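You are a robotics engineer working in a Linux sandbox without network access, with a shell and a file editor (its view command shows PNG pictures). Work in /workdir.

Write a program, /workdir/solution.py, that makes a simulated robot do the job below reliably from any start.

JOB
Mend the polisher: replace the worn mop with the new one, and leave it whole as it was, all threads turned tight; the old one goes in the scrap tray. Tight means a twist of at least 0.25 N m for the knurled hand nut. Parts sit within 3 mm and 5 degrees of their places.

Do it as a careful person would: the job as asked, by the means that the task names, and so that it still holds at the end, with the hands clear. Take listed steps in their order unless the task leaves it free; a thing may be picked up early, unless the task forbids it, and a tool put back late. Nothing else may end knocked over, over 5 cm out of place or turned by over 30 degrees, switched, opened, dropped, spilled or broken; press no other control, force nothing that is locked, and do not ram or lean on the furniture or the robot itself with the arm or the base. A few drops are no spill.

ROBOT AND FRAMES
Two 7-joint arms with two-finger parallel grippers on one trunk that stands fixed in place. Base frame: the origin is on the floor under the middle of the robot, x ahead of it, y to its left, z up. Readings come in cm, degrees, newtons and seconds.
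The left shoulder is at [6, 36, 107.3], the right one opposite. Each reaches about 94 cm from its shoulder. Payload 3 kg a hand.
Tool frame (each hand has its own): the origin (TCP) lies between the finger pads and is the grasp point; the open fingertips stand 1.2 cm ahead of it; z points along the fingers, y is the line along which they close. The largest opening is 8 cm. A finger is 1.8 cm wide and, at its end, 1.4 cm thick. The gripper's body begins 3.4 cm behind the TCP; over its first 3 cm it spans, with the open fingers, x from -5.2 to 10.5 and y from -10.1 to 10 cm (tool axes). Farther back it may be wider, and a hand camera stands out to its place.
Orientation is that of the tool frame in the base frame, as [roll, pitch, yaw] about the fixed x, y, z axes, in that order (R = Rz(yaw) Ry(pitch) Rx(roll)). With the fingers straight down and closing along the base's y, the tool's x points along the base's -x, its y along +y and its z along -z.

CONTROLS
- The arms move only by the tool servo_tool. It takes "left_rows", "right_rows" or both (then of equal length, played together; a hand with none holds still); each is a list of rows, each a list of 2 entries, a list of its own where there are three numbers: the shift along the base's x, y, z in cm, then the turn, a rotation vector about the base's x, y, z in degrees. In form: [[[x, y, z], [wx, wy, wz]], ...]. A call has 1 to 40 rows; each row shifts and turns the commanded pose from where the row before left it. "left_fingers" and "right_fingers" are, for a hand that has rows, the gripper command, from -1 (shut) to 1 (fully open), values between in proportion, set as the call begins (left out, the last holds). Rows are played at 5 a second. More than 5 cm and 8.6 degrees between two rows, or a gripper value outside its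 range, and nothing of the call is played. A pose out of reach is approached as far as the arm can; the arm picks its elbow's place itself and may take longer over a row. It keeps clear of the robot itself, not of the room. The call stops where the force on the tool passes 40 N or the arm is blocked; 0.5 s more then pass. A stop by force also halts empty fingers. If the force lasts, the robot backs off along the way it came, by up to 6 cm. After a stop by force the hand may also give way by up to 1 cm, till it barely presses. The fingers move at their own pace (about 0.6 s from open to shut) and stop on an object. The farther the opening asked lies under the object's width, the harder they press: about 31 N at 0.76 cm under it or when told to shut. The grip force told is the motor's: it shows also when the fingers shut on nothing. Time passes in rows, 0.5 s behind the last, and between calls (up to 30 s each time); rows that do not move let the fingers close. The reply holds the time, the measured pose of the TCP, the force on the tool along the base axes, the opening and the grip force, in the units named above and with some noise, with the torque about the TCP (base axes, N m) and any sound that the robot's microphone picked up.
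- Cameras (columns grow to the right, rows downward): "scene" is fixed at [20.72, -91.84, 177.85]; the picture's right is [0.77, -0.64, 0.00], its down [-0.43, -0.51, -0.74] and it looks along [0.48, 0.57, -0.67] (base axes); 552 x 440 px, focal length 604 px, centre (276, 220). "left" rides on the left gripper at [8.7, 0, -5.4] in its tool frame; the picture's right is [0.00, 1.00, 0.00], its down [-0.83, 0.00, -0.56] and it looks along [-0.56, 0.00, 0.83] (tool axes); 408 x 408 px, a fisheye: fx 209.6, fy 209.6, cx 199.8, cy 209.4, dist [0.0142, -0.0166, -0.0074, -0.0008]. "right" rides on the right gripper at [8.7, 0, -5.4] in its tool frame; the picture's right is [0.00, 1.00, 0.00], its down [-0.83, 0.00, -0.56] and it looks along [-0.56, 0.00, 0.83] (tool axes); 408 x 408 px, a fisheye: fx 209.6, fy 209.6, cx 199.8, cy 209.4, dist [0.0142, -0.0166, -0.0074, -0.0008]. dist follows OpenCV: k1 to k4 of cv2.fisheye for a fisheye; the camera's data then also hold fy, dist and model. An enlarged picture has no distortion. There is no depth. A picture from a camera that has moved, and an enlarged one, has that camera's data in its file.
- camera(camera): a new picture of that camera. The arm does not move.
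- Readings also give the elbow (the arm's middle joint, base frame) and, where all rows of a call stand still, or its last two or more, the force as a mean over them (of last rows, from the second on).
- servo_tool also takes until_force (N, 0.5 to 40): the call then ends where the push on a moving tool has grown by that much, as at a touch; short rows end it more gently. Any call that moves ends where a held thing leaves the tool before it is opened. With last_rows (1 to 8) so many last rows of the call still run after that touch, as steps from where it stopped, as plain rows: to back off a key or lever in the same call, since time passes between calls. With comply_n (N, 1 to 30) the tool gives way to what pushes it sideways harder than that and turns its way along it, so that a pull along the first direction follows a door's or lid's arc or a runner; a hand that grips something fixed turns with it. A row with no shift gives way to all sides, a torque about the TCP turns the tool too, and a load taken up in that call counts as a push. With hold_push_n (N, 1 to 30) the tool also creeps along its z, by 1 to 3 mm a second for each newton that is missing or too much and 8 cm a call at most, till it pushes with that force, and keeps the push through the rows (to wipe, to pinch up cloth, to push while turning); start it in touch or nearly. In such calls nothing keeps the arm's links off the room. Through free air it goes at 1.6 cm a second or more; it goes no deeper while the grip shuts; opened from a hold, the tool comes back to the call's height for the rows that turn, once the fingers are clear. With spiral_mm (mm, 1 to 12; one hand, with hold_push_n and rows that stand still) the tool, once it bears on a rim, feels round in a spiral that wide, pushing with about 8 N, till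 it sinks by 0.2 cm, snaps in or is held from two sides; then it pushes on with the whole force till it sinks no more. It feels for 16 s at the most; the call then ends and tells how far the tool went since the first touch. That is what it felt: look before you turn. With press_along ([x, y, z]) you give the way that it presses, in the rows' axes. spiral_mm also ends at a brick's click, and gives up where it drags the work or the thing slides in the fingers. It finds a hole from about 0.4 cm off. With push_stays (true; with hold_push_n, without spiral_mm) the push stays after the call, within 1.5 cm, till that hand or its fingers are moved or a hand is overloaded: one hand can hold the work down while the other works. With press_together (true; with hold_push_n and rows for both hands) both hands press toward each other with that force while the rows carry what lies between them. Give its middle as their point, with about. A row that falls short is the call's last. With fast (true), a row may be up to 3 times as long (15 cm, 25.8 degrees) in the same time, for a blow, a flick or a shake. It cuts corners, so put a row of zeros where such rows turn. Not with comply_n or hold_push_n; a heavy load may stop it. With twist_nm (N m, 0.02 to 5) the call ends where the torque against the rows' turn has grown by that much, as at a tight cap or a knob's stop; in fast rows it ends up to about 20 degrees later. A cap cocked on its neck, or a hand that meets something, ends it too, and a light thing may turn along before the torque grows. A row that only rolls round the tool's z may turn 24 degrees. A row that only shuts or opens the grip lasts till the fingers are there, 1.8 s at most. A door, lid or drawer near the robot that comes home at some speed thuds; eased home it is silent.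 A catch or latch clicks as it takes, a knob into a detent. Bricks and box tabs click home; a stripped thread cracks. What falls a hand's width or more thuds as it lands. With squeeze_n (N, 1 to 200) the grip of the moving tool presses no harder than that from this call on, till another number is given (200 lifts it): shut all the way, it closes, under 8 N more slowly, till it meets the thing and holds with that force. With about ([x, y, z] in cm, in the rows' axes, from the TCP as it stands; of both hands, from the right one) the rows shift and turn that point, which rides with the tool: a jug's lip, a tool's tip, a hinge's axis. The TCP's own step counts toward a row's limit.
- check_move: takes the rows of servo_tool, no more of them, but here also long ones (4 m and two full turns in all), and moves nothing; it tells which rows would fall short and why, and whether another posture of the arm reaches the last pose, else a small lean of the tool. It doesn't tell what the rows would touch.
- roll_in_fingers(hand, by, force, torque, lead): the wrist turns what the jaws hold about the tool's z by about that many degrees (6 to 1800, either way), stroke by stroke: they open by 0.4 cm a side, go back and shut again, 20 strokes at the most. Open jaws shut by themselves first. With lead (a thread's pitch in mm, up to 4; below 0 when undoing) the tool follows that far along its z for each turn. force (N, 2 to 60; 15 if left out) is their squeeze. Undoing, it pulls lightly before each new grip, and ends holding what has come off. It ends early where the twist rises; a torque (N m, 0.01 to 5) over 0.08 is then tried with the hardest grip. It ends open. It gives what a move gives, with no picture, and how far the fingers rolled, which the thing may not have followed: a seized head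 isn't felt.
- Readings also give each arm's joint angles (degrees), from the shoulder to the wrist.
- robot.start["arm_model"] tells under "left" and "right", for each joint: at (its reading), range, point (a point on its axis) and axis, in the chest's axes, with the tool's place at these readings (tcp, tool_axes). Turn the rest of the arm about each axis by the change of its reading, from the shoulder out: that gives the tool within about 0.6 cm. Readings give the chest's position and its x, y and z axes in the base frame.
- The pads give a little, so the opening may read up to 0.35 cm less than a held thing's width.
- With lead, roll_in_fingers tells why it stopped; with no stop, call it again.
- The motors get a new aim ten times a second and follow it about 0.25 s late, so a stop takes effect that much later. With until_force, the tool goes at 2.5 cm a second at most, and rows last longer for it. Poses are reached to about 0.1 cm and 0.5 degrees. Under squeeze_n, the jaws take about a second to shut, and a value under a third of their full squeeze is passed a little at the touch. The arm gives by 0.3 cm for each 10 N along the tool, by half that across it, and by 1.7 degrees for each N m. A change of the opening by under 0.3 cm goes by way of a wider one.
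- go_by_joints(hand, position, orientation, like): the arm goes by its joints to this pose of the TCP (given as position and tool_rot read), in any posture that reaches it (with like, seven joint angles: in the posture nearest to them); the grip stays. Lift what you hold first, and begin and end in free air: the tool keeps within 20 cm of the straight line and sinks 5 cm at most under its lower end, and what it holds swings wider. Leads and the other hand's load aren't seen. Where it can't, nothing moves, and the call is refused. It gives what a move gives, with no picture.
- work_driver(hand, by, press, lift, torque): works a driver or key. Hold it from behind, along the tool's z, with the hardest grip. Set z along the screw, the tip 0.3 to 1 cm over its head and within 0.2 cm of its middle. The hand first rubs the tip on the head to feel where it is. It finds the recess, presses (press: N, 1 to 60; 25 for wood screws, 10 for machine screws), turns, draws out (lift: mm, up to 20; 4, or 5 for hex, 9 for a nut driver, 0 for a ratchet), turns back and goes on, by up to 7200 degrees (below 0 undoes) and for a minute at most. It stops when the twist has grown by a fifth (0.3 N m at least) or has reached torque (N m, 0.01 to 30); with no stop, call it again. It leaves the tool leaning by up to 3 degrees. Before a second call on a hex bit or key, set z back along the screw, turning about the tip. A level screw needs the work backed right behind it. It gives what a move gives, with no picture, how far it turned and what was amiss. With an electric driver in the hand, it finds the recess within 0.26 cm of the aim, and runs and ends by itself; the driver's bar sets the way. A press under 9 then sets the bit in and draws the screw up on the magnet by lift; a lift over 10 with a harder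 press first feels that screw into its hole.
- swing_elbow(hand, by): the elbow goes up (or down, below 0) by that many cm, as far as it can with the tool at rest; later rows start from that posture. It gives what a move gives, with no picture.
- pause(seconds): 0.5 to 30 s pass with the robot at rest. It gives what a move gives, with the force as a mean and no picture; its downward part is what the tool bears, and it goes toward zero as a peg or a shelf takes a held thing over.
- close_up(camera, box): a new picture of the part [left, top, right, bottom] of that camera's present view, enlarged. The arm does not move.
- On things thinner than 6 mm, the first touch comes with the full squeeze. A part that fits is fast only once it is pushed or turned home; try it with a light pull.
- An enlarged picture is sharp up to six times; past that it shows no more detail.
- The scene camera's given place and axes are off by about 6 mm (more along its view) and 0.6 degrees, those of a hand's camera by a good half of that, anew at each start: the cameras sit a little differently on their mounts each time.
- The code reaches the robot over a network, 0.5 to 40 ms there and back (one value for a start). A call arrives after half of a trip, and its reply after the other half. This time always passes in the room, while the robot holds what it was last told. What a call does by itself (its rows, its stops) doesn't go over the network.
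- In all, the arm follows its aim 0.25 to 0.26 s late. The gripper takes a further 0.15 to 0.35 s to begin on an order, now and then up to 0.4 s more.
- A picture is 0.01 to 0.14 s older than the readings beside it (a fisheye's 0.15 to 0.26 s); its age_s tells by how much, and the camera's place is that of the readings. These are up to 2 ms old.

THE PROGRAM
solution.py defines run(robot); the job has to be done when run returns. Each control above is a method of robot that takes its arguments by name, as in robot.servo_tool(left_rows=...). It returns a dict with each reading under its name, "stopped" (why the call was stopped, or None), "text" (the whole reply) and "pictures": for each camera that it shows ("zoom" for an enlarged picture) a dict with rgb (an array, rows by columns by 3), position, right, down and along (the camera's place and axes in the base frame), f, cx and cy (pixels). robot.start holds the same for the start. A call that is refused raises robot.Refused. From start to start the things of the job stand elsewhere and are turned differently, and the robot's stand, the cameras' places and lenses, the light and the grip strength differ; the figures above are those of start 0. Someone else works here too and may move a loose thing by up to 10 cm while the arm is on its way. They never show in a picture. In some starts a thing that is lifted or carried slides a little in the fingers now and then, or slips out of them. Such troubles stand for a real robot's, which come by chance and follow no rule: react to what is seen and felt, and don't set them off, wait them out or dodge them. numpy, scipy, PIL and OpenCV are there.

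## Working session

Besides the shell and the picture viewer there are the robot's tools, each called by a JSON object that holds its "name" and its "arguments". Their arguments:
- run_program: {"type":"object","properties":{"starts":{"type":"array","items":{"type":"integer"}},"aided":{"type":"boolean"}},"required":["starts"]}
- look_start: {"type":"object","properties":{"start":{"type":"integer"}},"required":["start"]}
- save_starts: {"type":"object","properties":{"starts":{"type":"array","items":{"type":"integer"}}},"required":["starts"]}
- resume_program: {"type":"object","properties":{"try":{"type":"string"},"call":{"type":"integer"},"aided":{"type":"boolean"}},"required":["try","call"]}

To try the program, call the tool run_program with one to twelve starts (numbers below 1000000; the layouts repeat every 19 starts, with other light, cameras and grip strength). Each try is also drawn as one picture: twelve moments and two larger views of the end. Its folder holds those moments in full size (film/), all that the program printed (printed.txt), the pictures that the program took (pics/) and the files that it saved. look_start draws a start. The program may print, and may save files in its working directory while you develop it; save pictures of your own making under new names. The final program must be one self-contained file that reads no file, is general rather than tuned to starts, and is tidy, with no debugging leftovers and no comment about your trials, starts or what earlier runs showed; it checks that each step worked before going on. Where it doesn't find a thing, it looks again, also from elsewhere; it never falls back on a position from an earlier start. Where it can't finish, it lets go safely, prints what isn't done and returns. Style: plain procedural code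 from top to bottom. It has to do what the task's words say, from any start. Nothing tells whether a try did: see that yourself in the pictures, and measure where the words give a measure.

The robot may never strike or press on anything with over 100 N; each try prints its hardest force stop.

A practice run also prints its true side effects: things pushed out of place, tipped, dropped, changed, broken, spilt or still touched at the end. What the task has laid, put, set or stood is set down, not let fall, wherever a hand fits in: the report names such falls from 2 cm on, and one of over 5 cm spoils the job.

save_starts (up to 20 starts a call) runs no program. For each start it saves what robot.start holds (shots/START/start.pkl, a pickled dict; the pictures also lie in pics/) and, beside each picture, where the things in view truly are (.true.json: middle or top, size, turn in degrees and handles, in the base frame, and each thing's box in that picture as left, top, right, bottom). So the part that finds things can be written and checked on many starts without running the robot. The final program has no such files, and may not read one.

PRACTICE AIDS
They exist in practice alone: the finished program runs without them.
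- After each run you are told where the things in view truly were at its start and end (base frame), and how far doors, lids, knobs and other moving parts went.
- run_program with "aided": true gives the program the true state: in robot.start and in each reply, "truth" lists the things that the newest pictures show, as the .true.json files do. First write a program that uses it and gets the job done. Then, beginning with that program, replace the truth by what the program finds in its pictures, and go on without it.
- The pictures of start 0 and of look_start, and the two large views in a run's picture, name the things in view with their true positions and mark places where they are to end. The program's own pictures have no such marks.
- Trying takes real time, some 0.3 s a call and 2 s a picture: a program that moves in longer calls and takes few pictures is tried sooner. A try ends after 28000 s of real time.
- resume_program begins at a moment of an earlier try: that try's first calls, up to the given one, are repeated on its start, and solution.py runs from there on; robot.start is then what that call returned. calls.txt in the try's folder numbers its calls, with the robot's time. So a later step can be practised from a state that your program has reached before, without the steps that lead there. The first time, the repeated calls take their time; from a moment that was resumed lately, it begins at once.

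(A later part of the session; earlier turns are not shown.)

```bash
cd /workdir && wc -l src/*.py && cat src/a_head.py src/b_move.py
```

```text
   66 src/a_head.py
  129 src/b_move.py
  315 src/c_see.py
  584 src/d_job.py
   20 src/x1.py
   21 src/x2.py
   47 src/x3.py
   26 src/x4.py
   59 src/z_dev.py
 1267 total
"""Mend the polisher: strip its spindle, scrap the worn mop, and build it up again with the new one.

Lengths are in cm, angles in degrees. A part's place is the middle of its underside.
"""
from itertools import combinations

import cv2
import numpy as np
from scipy.optimize import least_squares
from scipy.spatial.transform import Rotation

UP = np.array([0.0, 0.0, 1.0])
STILL = [[0, 0, 0], [0, 0, 0]]
SHOULDER = {'left': np.array([6.0, 36.0]), 'right': np.array([6.0, -36.0])}
PARKED = {'left': np.array([45.0, 36.0, 110.0]), 'right': np.array([45.0, -36.0, 110.0])}

# seat:   height of the underside over the table when on the spindle
# aside:  where, from the spindle, the part is best laid down
# grip:   height of the lowest finger corner over the underside
# lean:   tilt of the fingers that keeps the palm off the spindle
# width:  the fingers' opening when they hold it
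# face:   a circle on its top (radius, height)
# colour: of that circle against the table, in logs (least and most brightness, red over green, green over blue)
# rings:  circles that show on it (radius, height, look)
# hull:   circles that span it (radius, height), for the bright small parts, which may fall on their side
MOP = dict(radius=5.0, height=3.2, grip=2.2, width=3.45, face=(3.45, 2.0),
           rings=[(4.97, 2.0, 'edge'), (1.8, 3.2, 'edge'), (3.1, 2.0, 'dark'), (3.8, 2.0, 'dark')])
PARTS = {
    'end cap': dict(radius=1.1, height=1.9, seat=17.5, aside=(-14, -8), grip=0.25, lean=0, width=2.12,
                    face=(0.5, 1.6), colour=(-1.7, 0.4, 0.2, 1.25),
                    rings=[(1.08, 1.55, 'edge'), (1.08, 0.05, 'edge')], hull=[(1.05, 0), (1.05, 1.45), (0.62, 1.85)]),
    'hand nut': dict(radius=2.2, height=1.8, seat=15.6, aside=(-14, 2), grip=0.3, lean=0, width=4.3,
                     face=(1.6, 1.8), colour=(-2.0, 0.0, 0.9, 0.15),
                     rings=[(2.15, 1.75, 'edge'), (2.15, 0.05, 'edge')], hull=[(2.17, 0), (2.17, 1.8)]),
    'clamp flange': dict(radius=2.7, height=1.2, seat=14.4, aside=(-14, -18), grip=0.25, lean=0, width=5.33,
                         face=(1.8, 1.2), colour=(-1.2, 0.4, 0.0, 0.0),
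                         rings=[(2.7, 1.15, 'edge'), (2.7, 0.05, 'edge'), (0.9, 1.2, 'edge')]),
    'cotton mop': dict(MOP, seat=11.2, aside=(-11, -32), lean=50, colour=(0.0, 0.9, 0.03, 0.06)),
    'spacer': dict(radius=1.6, height=2.0, seat=9.2, aside=(-2, -30), grip=0.8, lean=50, width=3.05,
                   face=(1.25, 2.0), colour=(-1.1, 0.2, -0.45, 0.37),
                   rings=[(1.6, 2.0, 'edge'), (0.9, 2.0, 'edge')], hull=[(1.6, 0), (1.6, 2.0)]),
    'worn mop': dict(MOP, seat=6.0, aside=(-6, 22), lean=60, face=(4.2, 2.0), colour=(-2.3, -0.7, 0.04, 0.04),
                     rings=[(4.93, 2.0, 'edge'), (1.75, 3.2, 'edge'), (2.4, 2.0, 'light')]),
    'new mop': dict(MOP, seat=6.0, aside=(-2, -18), lean=60, colour=(-0.4, 0.7, 0.16, 0.39)),
}
OLD_STACK = ('end cap', 'hand nut', 'clamp flange', 'cotton mop', 'spacer', 'worn mop')
NEW_STACK = ('new mop', 'spacer', 'cotton mop', 'clamp flange', 'hand nut', 'end cap')
TABLE_COLOUR = (-0.7, 0.3, 0.0, 0.0)
TRAY_COLOUR = (-1.5, -0.2, 0.85, 0.16)
TRAY_SIDE, TRAY_FLOOR, TRAY_RIM = 13.4, 0.4, 2.1
SPINDLE_TIP, THREAD_TOP, TRAVEL = 18.7, 16.6, 24.5  # heights over the table
PITCH_MM = 1.75
NUT_TWIST = 0.33  # N m, a third more than counts as tight
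FINGER_ROOM = 1.2  # on each side of a part, before the fingers shut

# Points on the outside of a hand's body and wrist, in the tool frame.
HAND_OUTLINE = np.array(
    [(x, y, z) for x, z in ((-1.5, -3.2), (1.5, -3.2), (-2.6, -6), (-2.6, -9), (2.6, -9))
     for y in np.arange(-10, 10.1, 2.5)]
    + [(x, y, z) for x, z in ((-5.2, -4.4), (-5.2, -8.2), (9.3, -4.6), (11, -6.7)) for y in (-1.7, 1.7)]
    + [(x, y, z) for x, y in ((-5, 0), (0, 5), (0, -5), (5, 0)) for z in range(-11, -28, -4)])

# What is known so far: the last readings, the cameras, the table, the places of the things.
state = {}


# ---------------------------------------------------------------- moving the hands

def pose(hand):
    reading = state['reading']
    return (np.array(reading[hand + '_position'], float),
            Rotation.from_euler('xyz', reading[hand + '_tool_rot'], degrees=True))


def force(hand):
    reading = state['reading']
    return np.array(reading.get(hand + '_mean force', reading[hand + '_wrist_force']), float)


def opening(hand):
    return state['reading'][hand + '_grip_width']


def tool_turn(heading, lean=0):
    """Fingers down, then leaned toward the heading; the hand's camera is on the heading's side."""
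    return Rotation.from_euler('xyz', [180, -lean, heading], degrees=True)


def at_height(place, height):
    """The point over a place at that height above the table."""
    return np.array([place[0], place[1], state['base'][2] + height])


def height_of(point):
    return point[2] - state['base'][2]


def seat(name):
    return at_height(state['base'], PARTS[name]['seat'])


def apart(point, other):
    """The level distance between points."""
    return np.linalg.norm(point[..., :2] - other[..., :2], axis=-1)


def on_spindle(name):
    return apart(state['places'][name], state['base']) < 1.0


def direction(vector):
    return np.degrees(np.arctan2(vector[1], vector[0]))


def play(robot, hand, rows, **options):
    """Play the rows, in as many calls as it takes. True if nothing stopped them."""
    for first in range(0, len(rows), 40):
        state['reading'] = robot.servo_tool(**{hand + '_rows': rows[first:first + 40]}, **options)
        if state['reading']['stopped']:
            return False
    return True


def row(shift=(0, 0, 0), turn=(0, 0, 0)):
    return [[float(v) for v in shift], [float(v) for v in turn]]


def move(robot, hand, position, turn=None, step=4.0, **options):
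    here, present = pose(hand)
    shift = position - here
    spin = np.zeros(3) if turn is None else (turn * present.inv()).as_rotvec(degrees=True)
    count = int(max(1, np.ceil(np.linalg.norm(shift) / step), np.ceil(np.linalg.norm(spin) / (2 * step))))
    return play(robot, hand, [row(shift / count, spin / count)] * count + [STILL], **options)


def move_exactly(robot, hand, position, turn, step=4.0, **options):
    return (move(robot, hand, position, turn, step, **options)
            and move(robot, hand, position, turn, step, **options))


def travel(robot, hand, position, turn, step=4.0, height=TRAVEL):
    """Go up, across at a safe height, and down to a pose."""
    here = pose(hand)[0]
    if apart(position, here) > 2.5 or (turn * pose(hand)[1].inv()).magnitude() > 0.2:
        level = max(state['base'][2] + height, position[2])
        if here[2] < level - 0.5 and not move(robot, hand, np.r_[here[:2], level], None, step):
            return False
        if not move(robot, hand, np.r_[position[:2], level], turn, step):
            return False
    return move_exactly(robot, hand, position, turn, step)


def in_reach(robot, hand, position, turn):
    here, present = pose(hand)
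    level = max(state['base'][2] + TRAVEL, position[2])
    spin = (turn * present.inv()).as_rotvec(degrees=True)
    reply = robot.check_move(**{hand + '_rows': [row((level - here[2]) * UP),
                                                 row((position - here) * [1, 1, 0], spin),
                                                 row((position[2] - level) * UP)]})
    return 'every row is in reach' in reply['text']


def park(robot, hand):
    if np.linalg.norm(pose(hand)[0] - PARKED[hand]) > 2:
        travel(robot, hand, PARKED[hand], tool_turn(180))


def make_way(robot, hand):
    """Get the other hand out of this one's way."""
    park(robot, 'left' if hand == 'right' else 'right')


def hover(robot, hand, xy):
    """Bring an upright hand over a point, or as near to it as the arm reaches."""
    make_way(robot, hand)
    out = np.array(xy[:2]) - SHOULDER[hand]
    travel(robot, hand, at_height(SHOULDER[hand] + out * min(1, 75 / np.linalg.norm(out)), TRAVEL + 2),
           tool_turn(180))


def open_fingers(robot, hand, width=8.0):
    play(robot, hand, [STILL] * 4, **{hand + '_fingers': min(width / 4 - 1, 1.0)})


def shut_fingers(robot, hand):
    play(robot, hand, [STILL] * 7, **{hand + '_fingers': -1.0})


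def unwind_wrist(robot, hand, angle):
    """Roll the upright hand back until its last joint reads the angle."""
    spin = state['reading'][hand + '_joint angles'][6] - angle
    count = int(abs(spin) // 8) + 1
    play(robot, hand, [row(turn=spin / count * UP)] * count)
```

```bash
cd /workdir && cat src/c_see.py
```

```text
# ---------------------------------------------------------------- pictures

def axes_of(view):
    return np.array([view['right'], view['down'], view['along']], float)


def project(view, points):
    """Pixels of points (any shape ending in 3) in a pinhole or fisheye picture."""
    local = (points - np.array(view['position'])) @ axes_of(view).T
    if view.get('model') == 'fisheye':
        off_axis = np.hypot(local[..., 0], local[..., 1]) + 1e-9
        angle = np.minimum(np.arctan2(off_axis, local[..., 2]), 1.3)
        scale = angle * np.polyval([*view['dist'][::-1], 1], angle ** 2) / off_axis
    else:
        scale = 1 / np.maximum(local[..., 2], 1e-3)
    return np.stack([view['cx'] + view['f'] * local[..., 0] * scale,
                     view['cy'] + view.get('fy', view['f']) * local[..., 1] * scale], -1)


def sight_line(view, pixel):
    """Direction, in the base frame, of a fisheye picture's pixel."""
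    flat = (np.array(pixel) - [view['cx'], view['cy']]) / [view['f'], view['fy']]
    bent = angle = np.linalg.norm(flat) + 1e-9
    for _ in range(10):
        angle = bent / np.polyval([*view['dist'][::-1], 1], angle ** 2)
    return np.r_[flat / bent * np.sin(angle), np.cos(angle)] @ axes_of(view)


def in_view(view, points):
    """Which points lie well inside a wide picture."""
    sights = points - view['position']
    pixels = project(view, points)
    return ((sights @ view['along'] > 0.5 * np.linalg.norm(sights, axis=-1))
            & (pixels > 3).all(-1) & (pixels < np.array(view['rgb'].shape[1::-1]) - 4).all(-1))


def sample(view, image, points):
    """The image's three channels where the points show."""
    pixels = project(view, points).astype(np.float32).reshape(-1, 2)
    grid = np.pad(pixels, ((0, -len(pixels) % 1024), (0, 0))).reshape(-1, 1024, 2)
    values = cv2.remap(image, grid[..., 0], grid[..., 1], cv2.INTER_LINEAR, borderMode=cv2.BORDER_REPLICATE)
    return values.reshape(-1, 3)[:len(pixels)].reshape(points.shape)


def remounted(view, error):
    """The view with its camera shifted and turned by a mounting error (in the camera's axes)."""
    axes = Rotation.from_rotvec(error[3:]).as_matrix().T @ axes_of(view)
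    return dict(view, position=np.array(view['position']) + error[:3] @ axes_of(view),
                right=axes[0], down=axes[1], along=axes[2])


def developed(hand, picture):
    """A picture with its camera's error taken out, and its log colours against the table's."""
    log = np.log(picture['rgb'].astype(np.float32) + 8)
    if hand not in state['table colour']:
        state['table colour'][hand] = np.median(log[100:250, 100:300].reshape(-1, 3), axis=0)
    return dict(remounted(picture, state['mount error'][hand]), log=log - state['table colour'][hand])


def look(robot, hand):
    return developed(hand, robot.camera(camera=hand)['pictures'][hand])


def present_camera(hand):
    """A hand's camera as it stands now."""
    here, turn = pose(hand)
    lens, offset, axes = state['camera'][hand]
    right, down, along = turn.apply(axes)
    return remounted(dict(lens, position=here + turn.apply(offset), right=right, down=down, along=along),
                     state['mount error'][hand])


def look_closely(robot, hand, point, radius):
    """An enlarged picture of what lies within the radius of a point."""
    view = present_camera(hand)
    size = min(view['rgb'].shape[:2])
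    half = min(view['f'] * np.arctan(radius / np.linalg.norm(point - view['position'])), 0.35 * size)
    middle = np.clip(project(view, point), half, size - half)
    box = [int(v) for v in (*(middle - half), *(middle + half))]
    return developed(hand, robot.close_up(camera=hand, box=box)['pictures']['zoom'])


def circle(radius, height, count):
    angles = np.arange(count) * 2 * np.pi / count
    return np.stack([radius * np.cos(angles), radius * np.sin(angles), np.full(count, height)], -1)


def level_grid(middle, reach, step):
    ticks = np.arange(-round(reach / step), round(reach / step) + 1) * step
    return middle + np.stack(np.meshgrid(ticks, ticks, [0], indexing='ij'), -1)[:, :, 0]


def likeness(log, colour):
    """How much log colours look like a colour, from 0 to 1. Shadow may darken and dull it."""
    brightness, hue, wanted = log.mean(-1), -np.diff(log, axis=-1), np.array(colour[2:])
    shade = (brightness - np.clip(brightness, *colour[:2])) / 0.25
    strength = np.clip(hue @ wanted / (wanted @ wanted + 1e-6), 0.7, 1.15)
    tint = np.linalg.norm(hue - strength[..., None] * wanted, axis=-1) / (0.08 + 0.1 * np.linalg.norm(wanted))
    return np.exp(-0.5 * (shade ** 2 + tint ** 2))


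def colour_scores(view, name, places):
    part = PARTS[name]
    return likeness(sample(view, view['log'], places[:, None] + circle(*part['face'], 12)), part['colour']).mean(1)


def ring_scores(view, rings, places, spread, count):
    """How clearly the rings show for each of the places, from 0 to 1."""
    distance = np.linalg.norm(places.mean(0) - view['position'])
    image = cv2.GaussianBlur(view['log'], (0, 0), max(0.6, 0.4 * spread * view['f'] / distance))
    total = 0
    for radius, height, kind in rings:
        inner, outer = (sample(view, image, places[:, None] + circle(radius + side, height, count))
                        for side in (-spread, spread))
        if kind == 'edge':
            contrast = np.abs(inner - outer).mean(-1)
        else:
            line = sample(view, image, places[:, None] + circle(radius, height, count))
            sign = 2 if kind == 'dark' else -2
            contrast = np.minimum(sign * (inner - line).mean(-1), sign * (outer - line).mean(-1)).clip(0)
        total = total + (contrast / (contrast + 0.2)).mean(1)
    return total / len(rings)


def fit_rings(view, rings, guess, reach, depth=0.0):
    """The place within reach of the guess (and within depth along the line of sight) where the
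    rings show best, and how clearly they show there."""
    place = np.array(guess, float)
    sight = (place - view['position']) / np.linalg.norm(place - view['position'])
    for spread, side, step, deep, deep_step, count in ((0.24, reach, 0.12, depth, 0.5, 40),
                                                       (0.14, 0.15, 0.05, 0.6, 0.2, 90),
                                                       (0.09, 0.06, 0.02, 0.24, 0.08, 180)):
        layers = np.arange(-deep, deep + 1e-6, deep_step) if depth else np.zeros(1)
        places = (level_grid(place, side, step).reshape(-1, 1, 3) + layers[:, None] * sight).reshape(-1, 3)
        scores = ring_scores(view, rings, places, spread, count)
        place = places[scores.argmax()]
    return place, scores.max()


def measure(robot, hand, name, guess, reach, depth=0.0, least=0.3):
    """The exact place of a part that stands near the guess, or None if it does not show there."""
    part = PARTS[name]
    view = look_closely(robot, hand, guess + part['height'] / 2 * UP, part['radius'] + reach + 0.8)
    place, clearness = fit_rings(view, part['rings'], guess, reach, depth)
    colour = colour_scores(view, name, place[None])[0]
    trace('measure', name, place, place - guess, clearness, colour)
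    return place if min(clearness, colour) > least else None


def spot(view, name, near, reach):
    """The likeliest place of a part standing on the table in a wide view, and its score."""
    part = PARTS[name]
    places = level_grid(near, reach, 0.3).reshape(-1, 3)
    places = places[in_view(view, places)]
    colour = colour_scores(view, name, places) if len(places) else np.zeros(0)
    places, colour = places[colour > 0.3], colour[colour > 0.3]
    if not len(places):
        return near, 0.0
    edges = [ring for ring in part['rings'] if ring[2] == 'edge']
    scores = colour * ring_scores(view, edges, places, 0.3, 24)
    trace('spot', name, places[scores.argmax()], scores.max())
    return places[scores.argmax()], scores.max()


def spot_tray(view):
    """The middle of the tray's floor in a wide view, or None."""
    grid = level_grid(at_height(view['position'] + [20, 0, 0], TRAY_RIM), 40, 0.2)
    red = (likeness(sample(view, view['log'], grid), TRAY_COLOUR) > 0.2).astype(np.uint8)
    red = cv2.morphologyEx(red, cv2.MORPH_CLOSE, np.ones((7, 7), np.uint8))
    for outline in cv2.findContours(red, cv2.RETR_EXTERNAL, cv2.CHAIN_APPROX_SIMPLE)[0]:
        corners = grid[0, 0, :2] + 0.2 * cv2.boxPoints(cv2.minAreaRect(outline))[:, ::-1]
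        middle, sides = corners.mean(0), np.diff(corners[:3], axis=0)
        lengths = np.linalg.norm(sides, axis=1)
        if np.all(np.abs(lengths - TRAY_SIDE - 0.7) < 2):
            # The near walls widen the outline; its far edges are the true rim.
            away = np.sign(sides @ (middle - view['position'][:2]))
            return at_height(middle + away * (lengths - TRAY_SIDE) / (2 * lengths) @ sides, TRAY_FLOOR)
    return None


def tinted(view, name):
    """The pixels that have a bright part's hue, lit or shaded."""
    hue, wanted = -np.diff(cv2.blur(view['log'], (3, 3)), axis=-1), np.array(PARTS[name]['colour'][2:])
    strength = hue @ wanted / (wanted @ wanted)
    off = np.linalg.norm(hue - strength[..., None] * wanted, axis=-1) / np.linalg.norm(wanted)
    return ((strength > 0.55) & (off < 0.35 * strength)).astype(np.uint8)


def triangulate(views, name):
    """The points where patches of a bright part's hue and size, seen in two wide views, meet."""
    sights, points = [], []
    for view in views:
        _, _, boxes, middles = cv2.connectedComponentsWithStats(tinted(view, name))
        sights += [(view['position'], sight_line(view, middles[i]), np.sqrt(boxes[i, 4] / np.pi) / view['f'])
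                   for i in np.argsort(-boxes[1:, 4])[:8] + 1 if boxes[i, 4] >= 20]
    for (start, line, size), (other_start, other_line, other_size) in combinations(sights, 2):
        lines = np.c_[line, -other_line]
        lengths = np.linalg.lstsq(lines, other_start - start, rcond=None)[0]
        miss = np.linalg.norm(start + lines @ lengths - other_start)
        sizes = lengths * [size, other_size] / PARTS[name]['radius']
        if miss < 1.2 and line @ other_line < 0.98 and 0.55 < sizes.min() and sizes.max() < 1.6:
            points.append((miss, start + lengths[0] * line))
    return [point for _, point in sorted(points, key=lambda found: found[0])]


def spot_polisher(views):
    """The table point under the spindle, known by a yellow cap over a red nut and a white mop; or None."""
    best, best_score = None, 0.1
    for point in triangulate(views, 'end cap'):
        base = point - (PARTS['end cap']['seat'] + 1.2) * UP
        score = np.prod([np.sort([colour_scores(view, name, (base + PARTS[name]['seat'] * UP)[None])[0]
                                  for view in views])[-2:].mean() for name in ('hand nut', 'cotton mop')])
        trace('polisher', base, score)
        if score > best_score:
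            best, best_score = base, score
    return best


def shows_bore(views, top):
    """Whether the middle of the cap's upper face is dark, as it is when the cap stands on its head."""
    return np.median([sample(view, view['log'], top + circle(0.33, 0, 16)).mean()
                      - sample(view, view['log'], top + circle(0.8, 0, 16)).mean() for view in views]) < -0.3


def fit_hull(views, name, guess):
    """The middle and the axis (toward its top) of a bright part that stands or lies, from its outline
    in several enlarged pictures; None if the outlines are not that part's."""
    part, around = PARTS[name], circle(1, 0, 24)[:, :2].T
    hull = np.concatenate([circle(radius, height - part['height'] / 2, 24) for radius, height in part['hull']])
    outlines = []
    for view in views:
        patches = cv2.findContours(tinted(view, name), cv2.RETR_EXTERNAL, cv2.CHAIN_APPROX_SIMPLE)[0]
        scale = view['f'] / np.linalg.norm(guess - view['position'])
        patches = [patch[:, 0] for patch in patches if cv2.contourArea(patch) > 0.2 * (scale * part['radius']) ** 2]
        if patches:
            outlines.append((view, (np.concatenate(patches) @ around).max(0), scale))
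    if len(outlines) < 3:
        return None

    def turned(tilt, heading):
        return Rotation.from_euler('yz', [tilt, heading])

    def misfits(unknowns, tilt):
        """The outlines' shapes count for more than their places, which share the camera's errors."""
        points = unknowns[:3] + turned(tilt, unknowns[3]).apply(hull)
        errors = np.array([((project(view, points) @ around).max(0) - reach) / scale
                           for view, reach, scale in outlines])
        return (errors - 0.75 * errors @ np.linalg.pinv(around) @ around).ravel()

    starts = [(0, 0), (np.pi, 0)] + [(np.pi / 2, heading) for heading in np.arange(8) * np.pi / 4]
    fits = [(least_squares(misfits, np.r_[guess, heading], loss='cauchy', f_scale=0.05, args=(tilt,)), tilt)
            for tilt, heading in starts]
    fit, tilt = min(fits[:1] + fits[2:], key=lambda found: found[0].cost)
    if tilt == 0 and name == 'end cap' and shows_bore(views, fits[1][0].x[:3] + part['height'] / 2 * UP):
        fit, tilt = fits[1]
    trace('hull', name, fit.x, tilt, np.median(np.abs(fit.fun)), np.array([f.cost for f, _ in fits]) * 10)
    if np.median(np.abs(fit.fun)) > 0.08:
        return None
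    return fit.x[:3], turned(tilt, fit.x[3]).apply(UP)


def calibrate(robot, hand, name, guess, height_doubt, stations):
    """Look at one part from several sides; solve for its place and the camera's mounting error."""
    rings = [ring for ring in PARTS[name]['rings'] if ring[0] > 2]
    state['mount error'][hand] = np.zeros(6)
    sightings = []
    for heading, lean, height in stations:
        move(robot, hand, guess + height * UP, tool_turn(heading, lean))
        play(robot, hand, [STILL] * 2)
        view = look_closely(robot, hand, guess + 2 * UP, 7.0)
        place, clearness = fit_rings(view, rings, guess, 2.0, 2.0)
        trace('calibrate', place, clearness)
        if clearness > 0.15:
            sightings.append((view, axes_of(view) @ (place - view['position'])))

    def misfits(unknowns):
        out = [unknowns[:3] / 0.3, unknowns[3:6] / 0.007, (unknowns[8:] - guess[2]) / height_doubt]
        for view, seen in sightings:
            camera = remounted(view, unknowns[:6])
            error = axes_of(camera) @ (unknowns[6:] - camera['position']) - seen
            along = error @ seen / (seen @ seen) * seen
            out.append((error - along) / 0.02 + along / 0.1)
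        return np.concatenate(out)

    solved = least_squares(misfits, np.r_[np.zeros(6), guess], loss='soft_l1')
    agreeing = np.sum(np.linalg.norm(solved.fun[7:].reshape(-1, 3), axis=1) < 5)
    trace('calibrated', solved.x, np.linalg.norm(solved.fun[7:].reshape(-1, 3), axis=1))
    if agreeing < len(stations) - 1:
        return None
    state['mount error'][hand] = solved.x[:6]
    return solved.x[6:]


def map_table(views):
    """Find the bare table (the largest smooth patch of each view) and what stands tall on it."""
    grid = level_grid(state['base'], 60, 0.5)
    bare = np.zeros(grid.shape[:2], np.uint8)
    for view in views:
        flat = cv2.GaussianBlur(sample(view, view['log'], grid), (0, 0), 0.8)
        slope = np.hypot(*np.gradient(flat, axis=(0, 1))).max(-1)
        smooth = (slope < 0.06) & (likeness(flat, TABLE_COLOUR) > 0.4) & in_view(view, grid)
        smooth = cv2.morphologyEx(smooth.astype(np.uint8), cv2.MORPH_OPEN, np.ones((5, 5), np.uint8))
        _, labels, boxes, _ = cv2.connectedComponentsWithStats(smooth, connectivity=4)
        if len(boxes) > 1:
            bare |= labels == boxes[1:, 4].argmax() + 1
    bare = cv2.morphologyEx(bare, cv2.MORPH_CLOSE, np.ones((3, 3), np.uint8))
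    table = cv2.fillConvexPoly(np.zeros_like(bare), cv2.convexHull(cv2.findNonZero(bare)), 1)
    room = cv2.distanceTransform(bare, cv2.DIST_L2, 5) * 0.5
    standing = (cv2.distanceTransform(table, cv2.DIST_L2, 5) > 8) & (bare == 0)
    for place, radius in [(state['base'], 11), (state['tray'], 13), (state['places']['new mop'], 8)]:
        standing &= apart(grid, place) > radius
    state['tall'] = grid[::2, ::2][standing[::2, ::2]]
    state['bare'] = np.c_[grid[::4, ::4].reshape(-1, 3), room[::4, ::4].ravel()]
```

```bash
cd /workdir && cat src/d_job.py
```

```text
# ---------------------------------------------------------------- choosing grips and places

def obstacles():
    """Upright cylinders (x, y, radius, top, grace) around all that is known to stand on the table.
    Grace lets the fingers feel their way among low things whose shape is only roughly known."""
    base, table = state['base'], state['base'][2]
    return np.array([(*point[:2], 0.3, table + 30, 0) for point in state['tall']]
                    + [(*base[:2], 9, table + 4, 0.4), (*state['tray'][:2], 10, table + TRAY_RIM, 0.4),
                       (*base[:2], 3.5, table + 6, 0), (*base[:2], 2, table + SPINDLE_TIP, 0)]
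                    + [(*place[:2], PARTS[name]['radius'], place[2] + PARTS[name]['height'], 0)
                       for name, place in state['places'].items()])


def grip_point(name, place, turn):
    """Where the TCP is when the hand, so turned, holds a part that stands at the place."""
    fingers = turn.apply(UP)
    lowest_corner = 1.2 * abs(fingers[2]) + 0.9 * np.linalg.norm(fingers[:2])
    return place + (PARTS[name]['grip'] + lowest_corner) * UP - 0.55 * fingers * [1, 1, 0]


def clearance(name, place, turn):
    """The gap, up to 2 cm, between the hand at a part and the things that stand elsewhere."""
    things = obstacles()
    things = things[apart(things, place) > 1.5]
    inside = PARTS[name]['width'] / 2 + FINGER_ROOM
    fingertips = [(x, side * y, 1.2) for x in (-0.9, 0.9) for y in (inside, inside + 1.4) for side in (-1, 1)]
    points = (grip_point(name, place, turn) + turn.apply(np.r_[HAND_OUTLINE, fingertips]))[:, None]
    gaps = np.hypot((apart(points, things) - things[:, 2]).clip(0), (points[..., 2] - things[:, 3]).clip(0))
    return min((gaps + things[:, 4]).min(), 2.0)


def can_reach(robot, hand, name, place, turn, spare=1.0):
    """Whether the hand, so turned, reaches a part at the place with some length to spare."""
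    out = np.r_[place[:2] - SHOULDER[hand], 0]
    return in_reach(robot, hand, grip_point(name, place, turn) + spare * out / np.linalg.norm(out), turn)


def choose_turn(robot, hand, name, place, turns=None, least_gap=0.3):
    """The clearest of the turns (or of the usual ones for the part) that is in reach, or None."""
    bearing = direction(place[:2] - SHOULDER[hand])
    if turns is None and hand == 'left':
        turns = [tool_turn(180 + bearing + side, -20) for side in (0, 20, -20, 40)]
    elif turns is None and PARTS[name]['lean']:
        turns = [tool_turn(bearing + side, PARTS[name]['lean']) for side in (60, 50, 70, 40, 80, 30, 20)]
    elif turns is None:
        turns = [tool_turn(heading) for heading in (180, 210, 150, 240, 120, 270)]
    gaps = [clearance(name, place, turn) for turn in turns]
    for index in np.argsort(np.negative(gaps), kind='stable'):
        if gaps[index] >= least_gap and can_reach(robot, hand, name, place, turns[index]):
            trace('turn', name, place, turns[index].as_euler('xyz', degrees=True), gaps[index])
            return turns[index]
    return None


def free_place(robot, name, aside):
    """The bare spot nearest to a wished one that leaves the right hand room for every part; and its turn."""
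    radius = PARTS[name]['radius']
    spots = state['bare'][state['bare'][:, 3] > max(radius + 2.5, 6.5), :3]
    for other, place in state['places'].items():
        if other != name:
            spots = spots[apart(spots, place) > radius + PARTS[other]['radius'] + 6]
    for place in spots[np.argsort(apart(spots, state['base'][:2] + aside))][:80]:
        turn = choose_turn(robot, 'right', name, place, least_gap=1.5)
        if turn is not None:
            return place, turn
    raise RuntimeError(f'there is no room for the {name}')


# ---------------------------------------------------------------- finding things

def look_from(robot, hand, xy, height):
    move(robot, hand, np.array([*xy, height]), tool_turn(180))
    play(robot, hand, [STILL])
    return look(robot, hand)


def survey(robot):
    """Find the polisher, the tray, the new mop and the bare table; calibrate the right camera."""
    views, left_views = [], []
    stations = [(50, 50, 16), (80, 55, 21), (110, 0, 15), (180, 0, 20), (270, 0, 14), (355, 0, 17), (265, 0, 19)]
    for ahead, height in ((66, 108), (74, 112), (58, 114)):
        left_views.append(look_from(robot, 'left', (ahead - 4, 34), height + 2))
        views += [look_from(robot, 'right', (ahead, side), height) for side in (-50, -28, -4)]
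        base = spot_polisher(views)
        if base is not None:
            cotton = calibrate(robot, 'right', 'cotton mop', base + PARTS['cotton mop']['seat'] * UP, 2.0, stations)
            if cotton is not None:
                break
    else:
        raise RuntimeError('the polisher was not found')
    state['base'] = cotton - PARTS['cotton mop']['seat'] * UP
    state['places'] = {name: seat(name) for name in OLD_STACK}
    views = [remounted(view, state['mount error']['right']) for view in views]
    state['tray'] = spot_tray(left_views[-1])
    if state['tray'] is None:
        find_tray(robot)
    park(robot, 'left')
    place, score = max((spot(view, 'new mop', state['base'], 45) for view in views), key=lambda found: found[1])
    state['places']['new mop'] = place
    if score < 0.3:
        search(robot, 'new mop')
    map_table(views + left_views)


def find_tray(robot):
    for xy in ((70, 28), (62, 36), (72, 16), (76, 40)):
        hover(robot, 'left', xy)
        tray = spot_tray(look_from(robot, 'left', xy, state['base'][2] + 30))
        trace('tray', tray)
        if tray is not None:
            state['tray'] = tray
            return
    raise RuntimeError('the scrap tray was not found')


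def nearer_hand(point):
    return 'left' if point[1] > 8 else 'right'


def examine(robot, name, guess):
    """The middle and the axis of a part whose middle is near the guess, or None if it is not there."""
    part, hand = PARTS[name], nearer_hand(guess)
    if 'hull' not in part:
        hover(robot, hand, guess[:2] + (2, 0))
        place = measure(robot, hand, name, guess - part['height'] / 2 * UP, 1.5, 1.5 * (part['radius'] > 3), 0.22)
        return None if place is None else (place + part['height'] / 2 * UP, UP)
    views = []
    for aside in ((-10, 0), (-2, -13), (12, -9), (12, 9), (-2, 13)):
        hover(robot, hand, guess[:2] + aside)
        views.append(look_closely(robot, hand, guess, part['radius'] + 2.5))
    return fit_hull(views, name, guess)


def search(robot, name):
    """Look for a part that is not where it was thought to be: close by first, then all over the table.
    Notes its place, and gives its middle and its axis."""
    part, near = PARTS[name], state['places'][name][:2]
    stations = [near + (-4, 7), near + (-4, -7), state['base'][:2] + (-12, 0), (76, -10), (76, -35), (74, -60),
                (58, -62), (58, -35), (58, -10), (62, 14), (74, 20), (72, 36)]
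    for _ in range(2):
        views, examined = [], []
        for xy in stations:
            hover(robot, nearer_hand(xy), xy)
            views.append(look(robot, nearer_hand(xy)))
            if 'hull' in part:
                guesses = [point for point in triangulate(views, name)
                           if -1 < height_of(point) < (SPINDLE_TIP + 2 if apart(point, state['base']) < 6 else 5)]
            else:
                place, score = spot(views[-1], name, at_height(xy, 0), 30)
                guesses = [place + part['height'] / 2 * UP for place in [place] * int(score > 0.2) + [seat(name)]]
            for guess in guesses:
                if any(np.linalg.norm(guess - other) < 2.5 for other in examined):
                    continue
                examined.append(guess)
                found = examine(robot, name, guess)
                if found is not None:
                    place = found[0] - part['height'] / 2 * UP
                    state['places'][name] = at_height(place, 0) if height_of(place) < 0.4 else place
                    return found
    raise RuntimeError(f'the {name} was not found')


# ---------------------------------------------------------------- handling parts on the table

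def note_held(hand, name, place):
    """Remember a held part, where it is in the tool frame (the fingers centre it) and how wide."""
    here, turn = pose(hand)
    state['held'][hand] = (name, turn.inv().apply(place - here) * [1, 0, 1], opening(hand))


def held_place(hand):
    here, turn = pose(hand)
    return here + turn.apply(state['held'][hand][1])


def holds(hand):
    return hand in state['held'] and abs(opening(hand) - state['held'][hand][2]) < 0.4


def let_go(robot, hand):
    open_fingers(robot, hand)
    state['held'].pop(hand, None)


def grip(robot, hand, name, place, turn, squarely=True):
    """Come down on a part with parted fingers and shut them. True if the part is held, squarely or at all."""
    position, width = grip_point(name, place, turn), PARTS[name]['width']
    open_fingers(robot, hand, width + 2 * FINGER_ROOM)
    if not (move(robot, hand, position + 2.0 * UP, turn, 1.0, until_force=8)
            and move_exactly(robot, hand, position, turn, 0.4, until_force=6)):
        move(robot, hand, pose(hand)[0] + 0.2 * UP)
    if np.linalg.norm(pose(hand)[0] - position) < 1.3:
        shut_fingers(robot, hand)
        if abs(opening(hand) - width) < 0.3 or (not squarely and 1.0 < opening(hand) < width + 1.2):
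            note_held(hand, name, place)
            return True
    let_go(robot, hand)
    move(robot, hand, pose(hand)[0] + 6 * UP)
    return False


def touch_down(robot, hand, depth, limit=3.0):
    """Lower the hand slowly until what it holds touches. True if it does within the depth."""
    return not play(robot, hand, [row(-0.15 * UP)] * int(depth / 0.15) + [STILL], until_force=limit)


def set_down(robot, hand, place, turn, height=TRAVEL):
    """Carry the held part to a place and set it down. False if it got lost on the way."""
    name, offset, _ = state['held'][hand]
    position = place - turn.apply(offset)
    travel(robot, hand, position + 3 * UP, turn, 2.0, height)
    if holds(hand) and move(robot, hand, position + 0.7 * UP, turn, 0.4, until_force=4):
        touch_down(robot, hand, 2.0)
    arrived = holds(hand)
    trace('set down', name, arrived, held_place(hand) - place)
    state['places'][name] = at_height(held_place(hand), height_of(place))
    let_go(robot, hand)
    move(robot, hand, pose(hand)[0] + 6 * UP)
    return arrived


def rescue_grips(name, axis):
    """Ways to take a part with that axis: heading and lean at the grip, and lean when it is set down.
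    Where the two leans differ, the part is tipped most of the way onto its next face and settles there."""
    headings = direction(axis) + np.array([0, 90, 180, 270, 30, 60, 120, 150, 210, 240, 300, 330])
    ways = [(heading, lean, lean) for heading in headings for lean in (0, -20, 25, 45)]
    if axis[2] < -0.5:
        ways += [(heading, -15, 50) for heading in headings]
    elif axis[2] < 0.5:
        for top in headings[:1] if name == 'end cap' else headings[:3:2]:
            ways += [(top, -15, 50), (top + 180, 45, -20)]
    return ways


def rescue(robot, name, middle, axis, missed):
    """Carry a part that lies badly to a free place, tipping it toward upright if the hand can.
    Missed holds the headings at which a grip has failed."""
    part = PARTS[name]
    place = middle - (part['height'] / 2 if abs(axis[2]) > 0.5 else part['grip'] + 0.85) * UP
    ways = []
    for heading, lean, end_lean in rescue_grips(name, axis):
        gap = clearance(name, place, tool_turn(heading, lean))
        misses = sum(abs(np.sin(np.radians(heading - other))) < 0.4 for other in missed)
        if gap >= 0.3:
            ways.append((2 * misses - min(gap, 1) - (end_lean != lean), heading, lean, end_lean))
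    for hand in ('right', 'left') if nearer_hand(middle) == 'right' else ('left', 'right'):
        park(robot, 'left')
        hover(robot, 'right', state['base'] + [-14, 0, 0])
        goal = free_place(robot, name, part['aside'] if hand == 'right' else (-10, 20))[0]
        hover(robot, hand, goal)
        for _, heading, lean, end_lean in sorted(ways, key=lambda way: way[0]):
            turn = tool_turn(heading, lean)
            if not can_reach(robot, hand, name, place, turn, 0.2):
                continue
            end_turns = [tool_turn(180 + heading - direction(axis) + side, end_lean)
                         for side in sorted(range(-150, 181, 30), key=abs)]
            end_turn = choose_turn(robot, hand, name, goal, end_turns)
            if end_turn is None:
                continue
            trace('rescue', name, hand, middle, axis, heading, lean, end_lean, goal)
            travel(robot, hand, grip_point(name, place, turn) + 7 * UP, turn)
            if not grip(robot, hand, name, place, turn, squarely=False):
                missed.append(heading)
                return
            note_held(hand, name, middle)
            travel(robot, hand, at_height(goal, TRAVEL), tool_turn(180), 2.0)
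            set_down(robot, hand, goal + 1.6 * UP, end_turn)
            return
    raise RuntimeError(f'the {name} lies where no hand gets at it')


def recover(robot, name, hand='right'):
    """Find a lost part. See that it stands upright, on the spindle or where that hand can take it."""
    missed = []
    for _ in range(8):
        middle, axis = search(robot, name)
        place = state['places'][name]
        if axis[2] > 0.5 and on_spindle(name):
            place[:2] = state['base'][:2]
            return
        if axis[2] > 0.5 and height_of(place) < 0.2:
            hover(robot, hand, place)
            if choose_turn(robot, hand, name, place) is not None:
                return
        rescue(robot, name, middle, axis, missed)
    raise RuntimeError(f'the {name} could not be stood up')


def pick_up(robot, hand, name):
    """Take a part from the table, wherever it is now."""
    for _ in range(6):
        if on_spindle(name):
            take_off(robot, name)
        make_way(robot, hand)
        place = state['places'][name]
        turn = choose_turn(robot, hand, name, place)
        if turn is not None and travel(robot, hand, grip_point(name, place, turn) + 7 * UP, turn):
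            seen = measure(robot, hand, name, place, 1.5)
            if seen is not None:
                state['places'][name] = seen
                if grip(robot, hand, name, seen, turn):
                    move(robot, hand, pose(hand)[0] + 1.5 * UP, None, 0.75)
                    if holds(hand):
                        return
                    let_go(robot, hand)
        recover(robot, name, hand)
    raise RuntimeError(f'the {name} could not be picked up')


# ---------------------------------------------------------------- working at the spindle

def check_held(robot):
    """Look at the part in the right hand and allow for any slide. False if it is gone or askew."""
    if not holds('right'):
        return False
    name = state['held']['right'][0]
    part, expected = PARTS[name], held_place('right')
    seen = measure(robot, 'right', name, expected, 0.7 if part['lean'] else 1.5, 1.0 * (part['radius'] > 3))
    if seen is None:
        return False
    if not part['lean']:
        # The camera sees this grip from the side: a part that has sunk seems to have come nearer.
        sight = seen + part['height'] / 2 * UP - present_camera('right')['position']
        sunk = (seen - expected)[:2] @ sight[:2] / (sight[:2] @ sight[:2]) * sight[2]
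        seen = expected - sunk * UP * (abs(sunk) > 0.2)
    note_held('right', name, seen)
    trace('held', name, seen - expected)
    return True


def slide(robot, height, stride=1.5, limit=10):
    """Move the held part along the spindle's axis to a height over the table, giving way to side
    forces. False if it jams or leaves the fingers."""
    stops = 0
    for _ in range(25):
        rest, push = height - height_of(held_place('right')), force('right')
        if abs(rest) < 0.15 or stops > 2 or -np.sign(rest) * push[2] > limit / 2 or not holds('right'):
            break
        if np.linalg.norm(push[:2]) > 2:
            aside = 0.02 * push * [1, 1, 0]
        else:
            aside = 0.4 * (state['base'] - held_place('right')) * [1, 1, 0]
        rest = np.clip(rest, -stride, stride)
        count = int(np.ceil(abs(rest) / 0.25))
        stops += not play(robot, 'right', [row(aside)] + [row(rest / count * UP)] * count + [STILL] * 2,
                          until_force=limit)
    return abs(height - height_of(held_place('right'))) < 0.15 and holds('right')


def centre_over_tip(robot):
    """Bring the held part just over the spindle's tip, on its axis."""
    for _ in range(6):
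        error = at_height(state['base'], SPINDLE_TIP + 0.3) - held_place('right')
        if np.linalg.norm(error[:2]) < 0.08 and abs(error[2]) < 0.15:
            break
        play(robot, 'right', [row(error * [0.7, 0.7, 1] / 4)] * 4 + [STILL] * 2, until_force=5)


def thread_on(robot, height):
    """Lower the held part over the spindle to a height; feel for the bore if it catches."""
    for attempt in range(4):
        if not check_held(robot):
            break
        centre_over_tip(robot)
        if slide(robot, SPINDLE_TIP - 0.5, 0.4, 6) and slide(robot, height):
            return True
        if holds('right') and attempt > 0:
            play(robot, 'right', [STILL] * 2, hold_push_n=8, spiral_mm=6, press_along=[0, 0, -1])
            trace('spiral', state['reading']['text'][-400:])
            if height_of(held_place('right')) < height + 0.15 and holds('right'):
                return True
        if not slide(robot, SPINDLE_TIP + 1.0, limit=20):
            break
    return False


def straighten_at_nut(robot, wrist, position):
    open_fingers(robot, 'right')
    unwind_wrist(robot, 'right', wrist)
    move_exactly(robot, 'right', position, tool_turn(180))


def roll_nut(robot, wrist, way, until, **options):
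    """Roll the nut along its thread (way: 1 down, -1 up) until it is stopped for that reason."""
    lowest = grip_point('hand nut', seat('hand nut'), tool_turn(180))
    for _ in range(9):
        straighten_at_nut(robot, wrist, np.r_[lowest[:2], max(pose('right')[0][2], lowest[2])])
        state['reading'] = robot.roll_in_fingers(hand='right', by=way * 540, force=22, lead=way * PITCH_MM, **options)
        if until in (state['reading']['stopped'] or ''):
            return True
    return False


def unscrew_nut(robot):
    """Unscrew the gripped nut and lift it clear of the spindle. True if it is held there."""
    wrist = state['reading']['right_joint angles'][6]
    if not roll_nut(robot, wrist, -1, 'come off'):
        raise RuntimeError('the hand nut does not come off')
    shut_fingers(robot, 'right')
    lifted = slide(robot, SPINDLE_TIP + 1.5, 3.0, 14)
    if not lifted:
        open_fingers(robot, 'right')
    unwind_wrist(robot, 'right', wrist)
    return lifted


def nut_is_tight(robot):
    """Turn the shut fingers on slowly; true once the nut holds against the twist. The knurls chatter,
    so each twist is a mean of many readings."""
    for _ in range(18):
        play(robot, 'right', [row(turn=-1.0 * UP)] * 2)
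        twists = []
        while len(twists) < 4 or (len(twists) < 12 and np.mean(twists) > NUT_TWIST / 2):
            play(robot, 'right', [STILL])
            twists.append(state['reading']['right_ft_torque'][2])
        trace('twist', len(twists), np.mean(twists))
        if np.mean(twists) > NUT_TWIST and len(twists) == 12:
            return True
    return False


def tighten_nut(robot):
    """Run the nut down from the top of the thread and turn it tight. True if it is, and on its seat."""
    wrist = state['reading']['right_joint angles'][6]
    seated = grip_point('hand nut', seat('hand nut'), tool_turn(180))
    let_go(robot, 'right')
    if not roll_nut(robot, wrist, 1, 'twist', torque=0.4) or pose('right')[0][2] > seated[2] + 0.6:
        straighten_at_nut(robot, wrist, np.r_[seated[:2], pose('right')[0][2]])
        return False
    trace('nut', pose('right')[0] - seated)
    for _ in range(3):
        # The pads creep over the knurls in a slow turn; a brisk one takes the nut along.
        for _ in range(2):
            straighten_at_nut(robot, wrist, seated)
            shut_fingers(robot, 'right')
            play(robot, 'right', [row(turn=-15 * UP)] * 4)
        straighten_at_nut(robot, wrist, seated)
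        shut_fingers(robot, 'right')
        if nut_is_tight(robot):
            return True
    return False


def snap_cap(robot):
    """Press the held cap home. True if it then resists a light pull."""
    for push in (20, 26, 26):
        touch_down(robot, 'right', 2.0, push)
        home = pose('right')[0][2]
        while holds('right') and pose('right')[0][2] < home + 0.5:
            if not play(robot, 'right', [row(0.1 * UP), STILL, STILL]) or force('right')[2] < -2.5:
                return holds('right') and height_of(held_place('right')) < PARTS['end cap']['seat'] + 0.7
    return False


def clear_spindle(robot):
    """Open the right hand where it is and lift it clear."""
    let_go(robot, 'right')
    move(robot, 'right', at_height(pose('right')[0], TRAVEL), None, 1.0, until_force=10)


def spindle_turn(robot, name):
    turn = choose_turn(robot, 'right', name, seat(name))
    if turn is None:
        raise RuntimeError(f'the hand cannot get at the seat of the {name}')
    return turn


# ---------------------------------------------------------------- the job

def take_off(robot, name):
    """Take the uppermost part off the spindle and stand it on the table."""
    for _ in range(4):
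        make_way(robot, 'right')
        place, turn = state['places'][name], spindle_turn(robot, name)
        goal, goal_turn = free_place(robot, name, PARTS[name]['aside'])
        travel(robot, 'right', at_height(grip_point(name, place, turn), TRAVEL), turn)
        if not grip(robot, 'right', name, place, turn):
            lifted = False
        elif name == 'hand nut':
            lifted = unscrew_nut(robot)
        else:
            lifted = slide(robot, SPINDLE_TIP + 1.5, 3.0, 25 if name == 'end cap' else 14)
        if lifted:
            check_held(robot)
            if set_down(robot, 'right', goal, goal_turn):
                seen = measure(robot, 'right', name, state['places'][name], 1.0)
                if seen is not None:
                    state['places'][name] = seen
                    return
        else:
            if holds('right'):
                slide(robot, height_of(place) + 0.3)
            clear_spindle(robot)
        recover(robot, name)
        if not on_spindle(name):
            return
    raise RuntimeError(f'the {name} does not come off the spindle')


def scrap_worn_mop(robot):
    """The left hand, which reaches the tray, takes the worn mop from the table and lays it in."""
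    name = 'worn mop'
    if apart(state['places'][name], state['base']) > 18:
        hover(robot, 'left', state['places'][name])
        stations = [(180, 0, 18), (110, 0, 12), (180, 0, 10), (260, 0, 17), (340, 0, 12), (255, 0, 10)]
        calibrate(robot, 'left', name, state['places'][name], 0.05, stations)
    find_tray(robot)
    for _ in range(4):
        turn = choose_turn(robot, 'left', name, state['tray'])
        if turn is None:
            raise RuntimeError('the scrap tray is out of reach')
        pick_up(robot, 'left', name)
        set_down(robot, 'left', state['tray'], turn, 11)
        seen = measure(robot, 'left', name, state['tray'], 1.5, 1.5)
        find_tray(robot)
        trace('in tray', seen, state['tray'])
        if seen is not None and apart(seen, state['tray']) < 2 and seen[2] < state['tray'][2] + 0.6:
            return
        recover(robot, name, 'left')
    raise RuntimeError('the worn mop does not lie in the tray')


def put_on(robot, name):
    """Fetch a part from the table, put it on the spindle and make it fast there."""
    rest = THREAD_TOP if name == 'hand nut' else PARTS[name]['seat']
    for _ in range(5):
        make_way(robot, 'right')
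        turn = spindle_turn(robot, name)
        pick_up(robot, 'right', name)
        above = at_height(state['base'], SPINDLE_TIP + 1.5) - turn.apply(state['held']['right'][1])
        travel(robot, 'right', above, turn, 2.0)
        seated = thread_on(robot, rest + (0.7 if name == 'end cap' else 0.35))
        if seated and name == 'end cap':
            seated = snap_cap(robot)
        elif seated:
            seated = touch_down(robot, 'right', 1.5, 6) and holds('right')
            trace('seated', name, held_place('right') - at_height(state['base'], rest))
            seated = seated and (name != 'hand nut' or tighten_nut(robot))
        if not seated and holds('right') and slide(robot, SPINDLE_TIP + 1.5, 3.0, 20):
            set_down(robot, 'right', *free_place(robot, name, PARTS[name]['aside']))
        else:
            state['places'][name] = seat(name) if seated else at_height(pose('right')[0], 0)
            clear_spindle(robot)
        if not seated or measure(robot, 'right', name, seat(name), 0.5) is None:
            recover(robot, name)
        if seated and on_spindle(name):
            return
    raise RuntimeError(f'the {name} does not go on the spindle')


def clear_hands(robot):
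    """Lower whatever a hand still holds until it rests on something, let go, and draw both hands back."""
    for hand in ('right', 'left'):
        if holds(hand):
            touch_down(robot, hand, height_of(held_place(hand)) + 1)
        let_go(robot, hand)
        if 'base' in state:
            park(robot, hand)


def run(robot):
    state.clear()
    state.update({'reading': robot.start, 'camera': {}, 'table colour': {}, 'mount error': {}, 'held': {}})
    for hand in ('left', 'right'):
        here, turn = pose(hand)
        lens = robot.start['pictures'][hand]
        state['camera'][hand] = (lens, turn.inv().apply(lens['position'] - here), turn.inv().apply(axes_of(lens)))
        state['mount error'][hand] = np.zeros(6)
    undone = ([f'take off the {name}' for name in OLD_STACK] + ['lay the worn mop in the tray']
              + [f'put on the {name}' for name in NEW_STACK])
    try:
        survey(robot)
        for name in OLD_STACK:
            take_off(robot, name)
            undone.pop(0)
        scrap_worn_mop(robot)
        undone.pop(0)
        for name in NEW_STACK:
            put_on(robot, name)
            undone.pop(0)
        print('The polisher is mended.')
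    except (RuntimeError, robot.Refused) as trouble:
        print(f'Stopped: {trouble}. Not done: {", ".join(undone)}.')
    clear_hands(robot)
```

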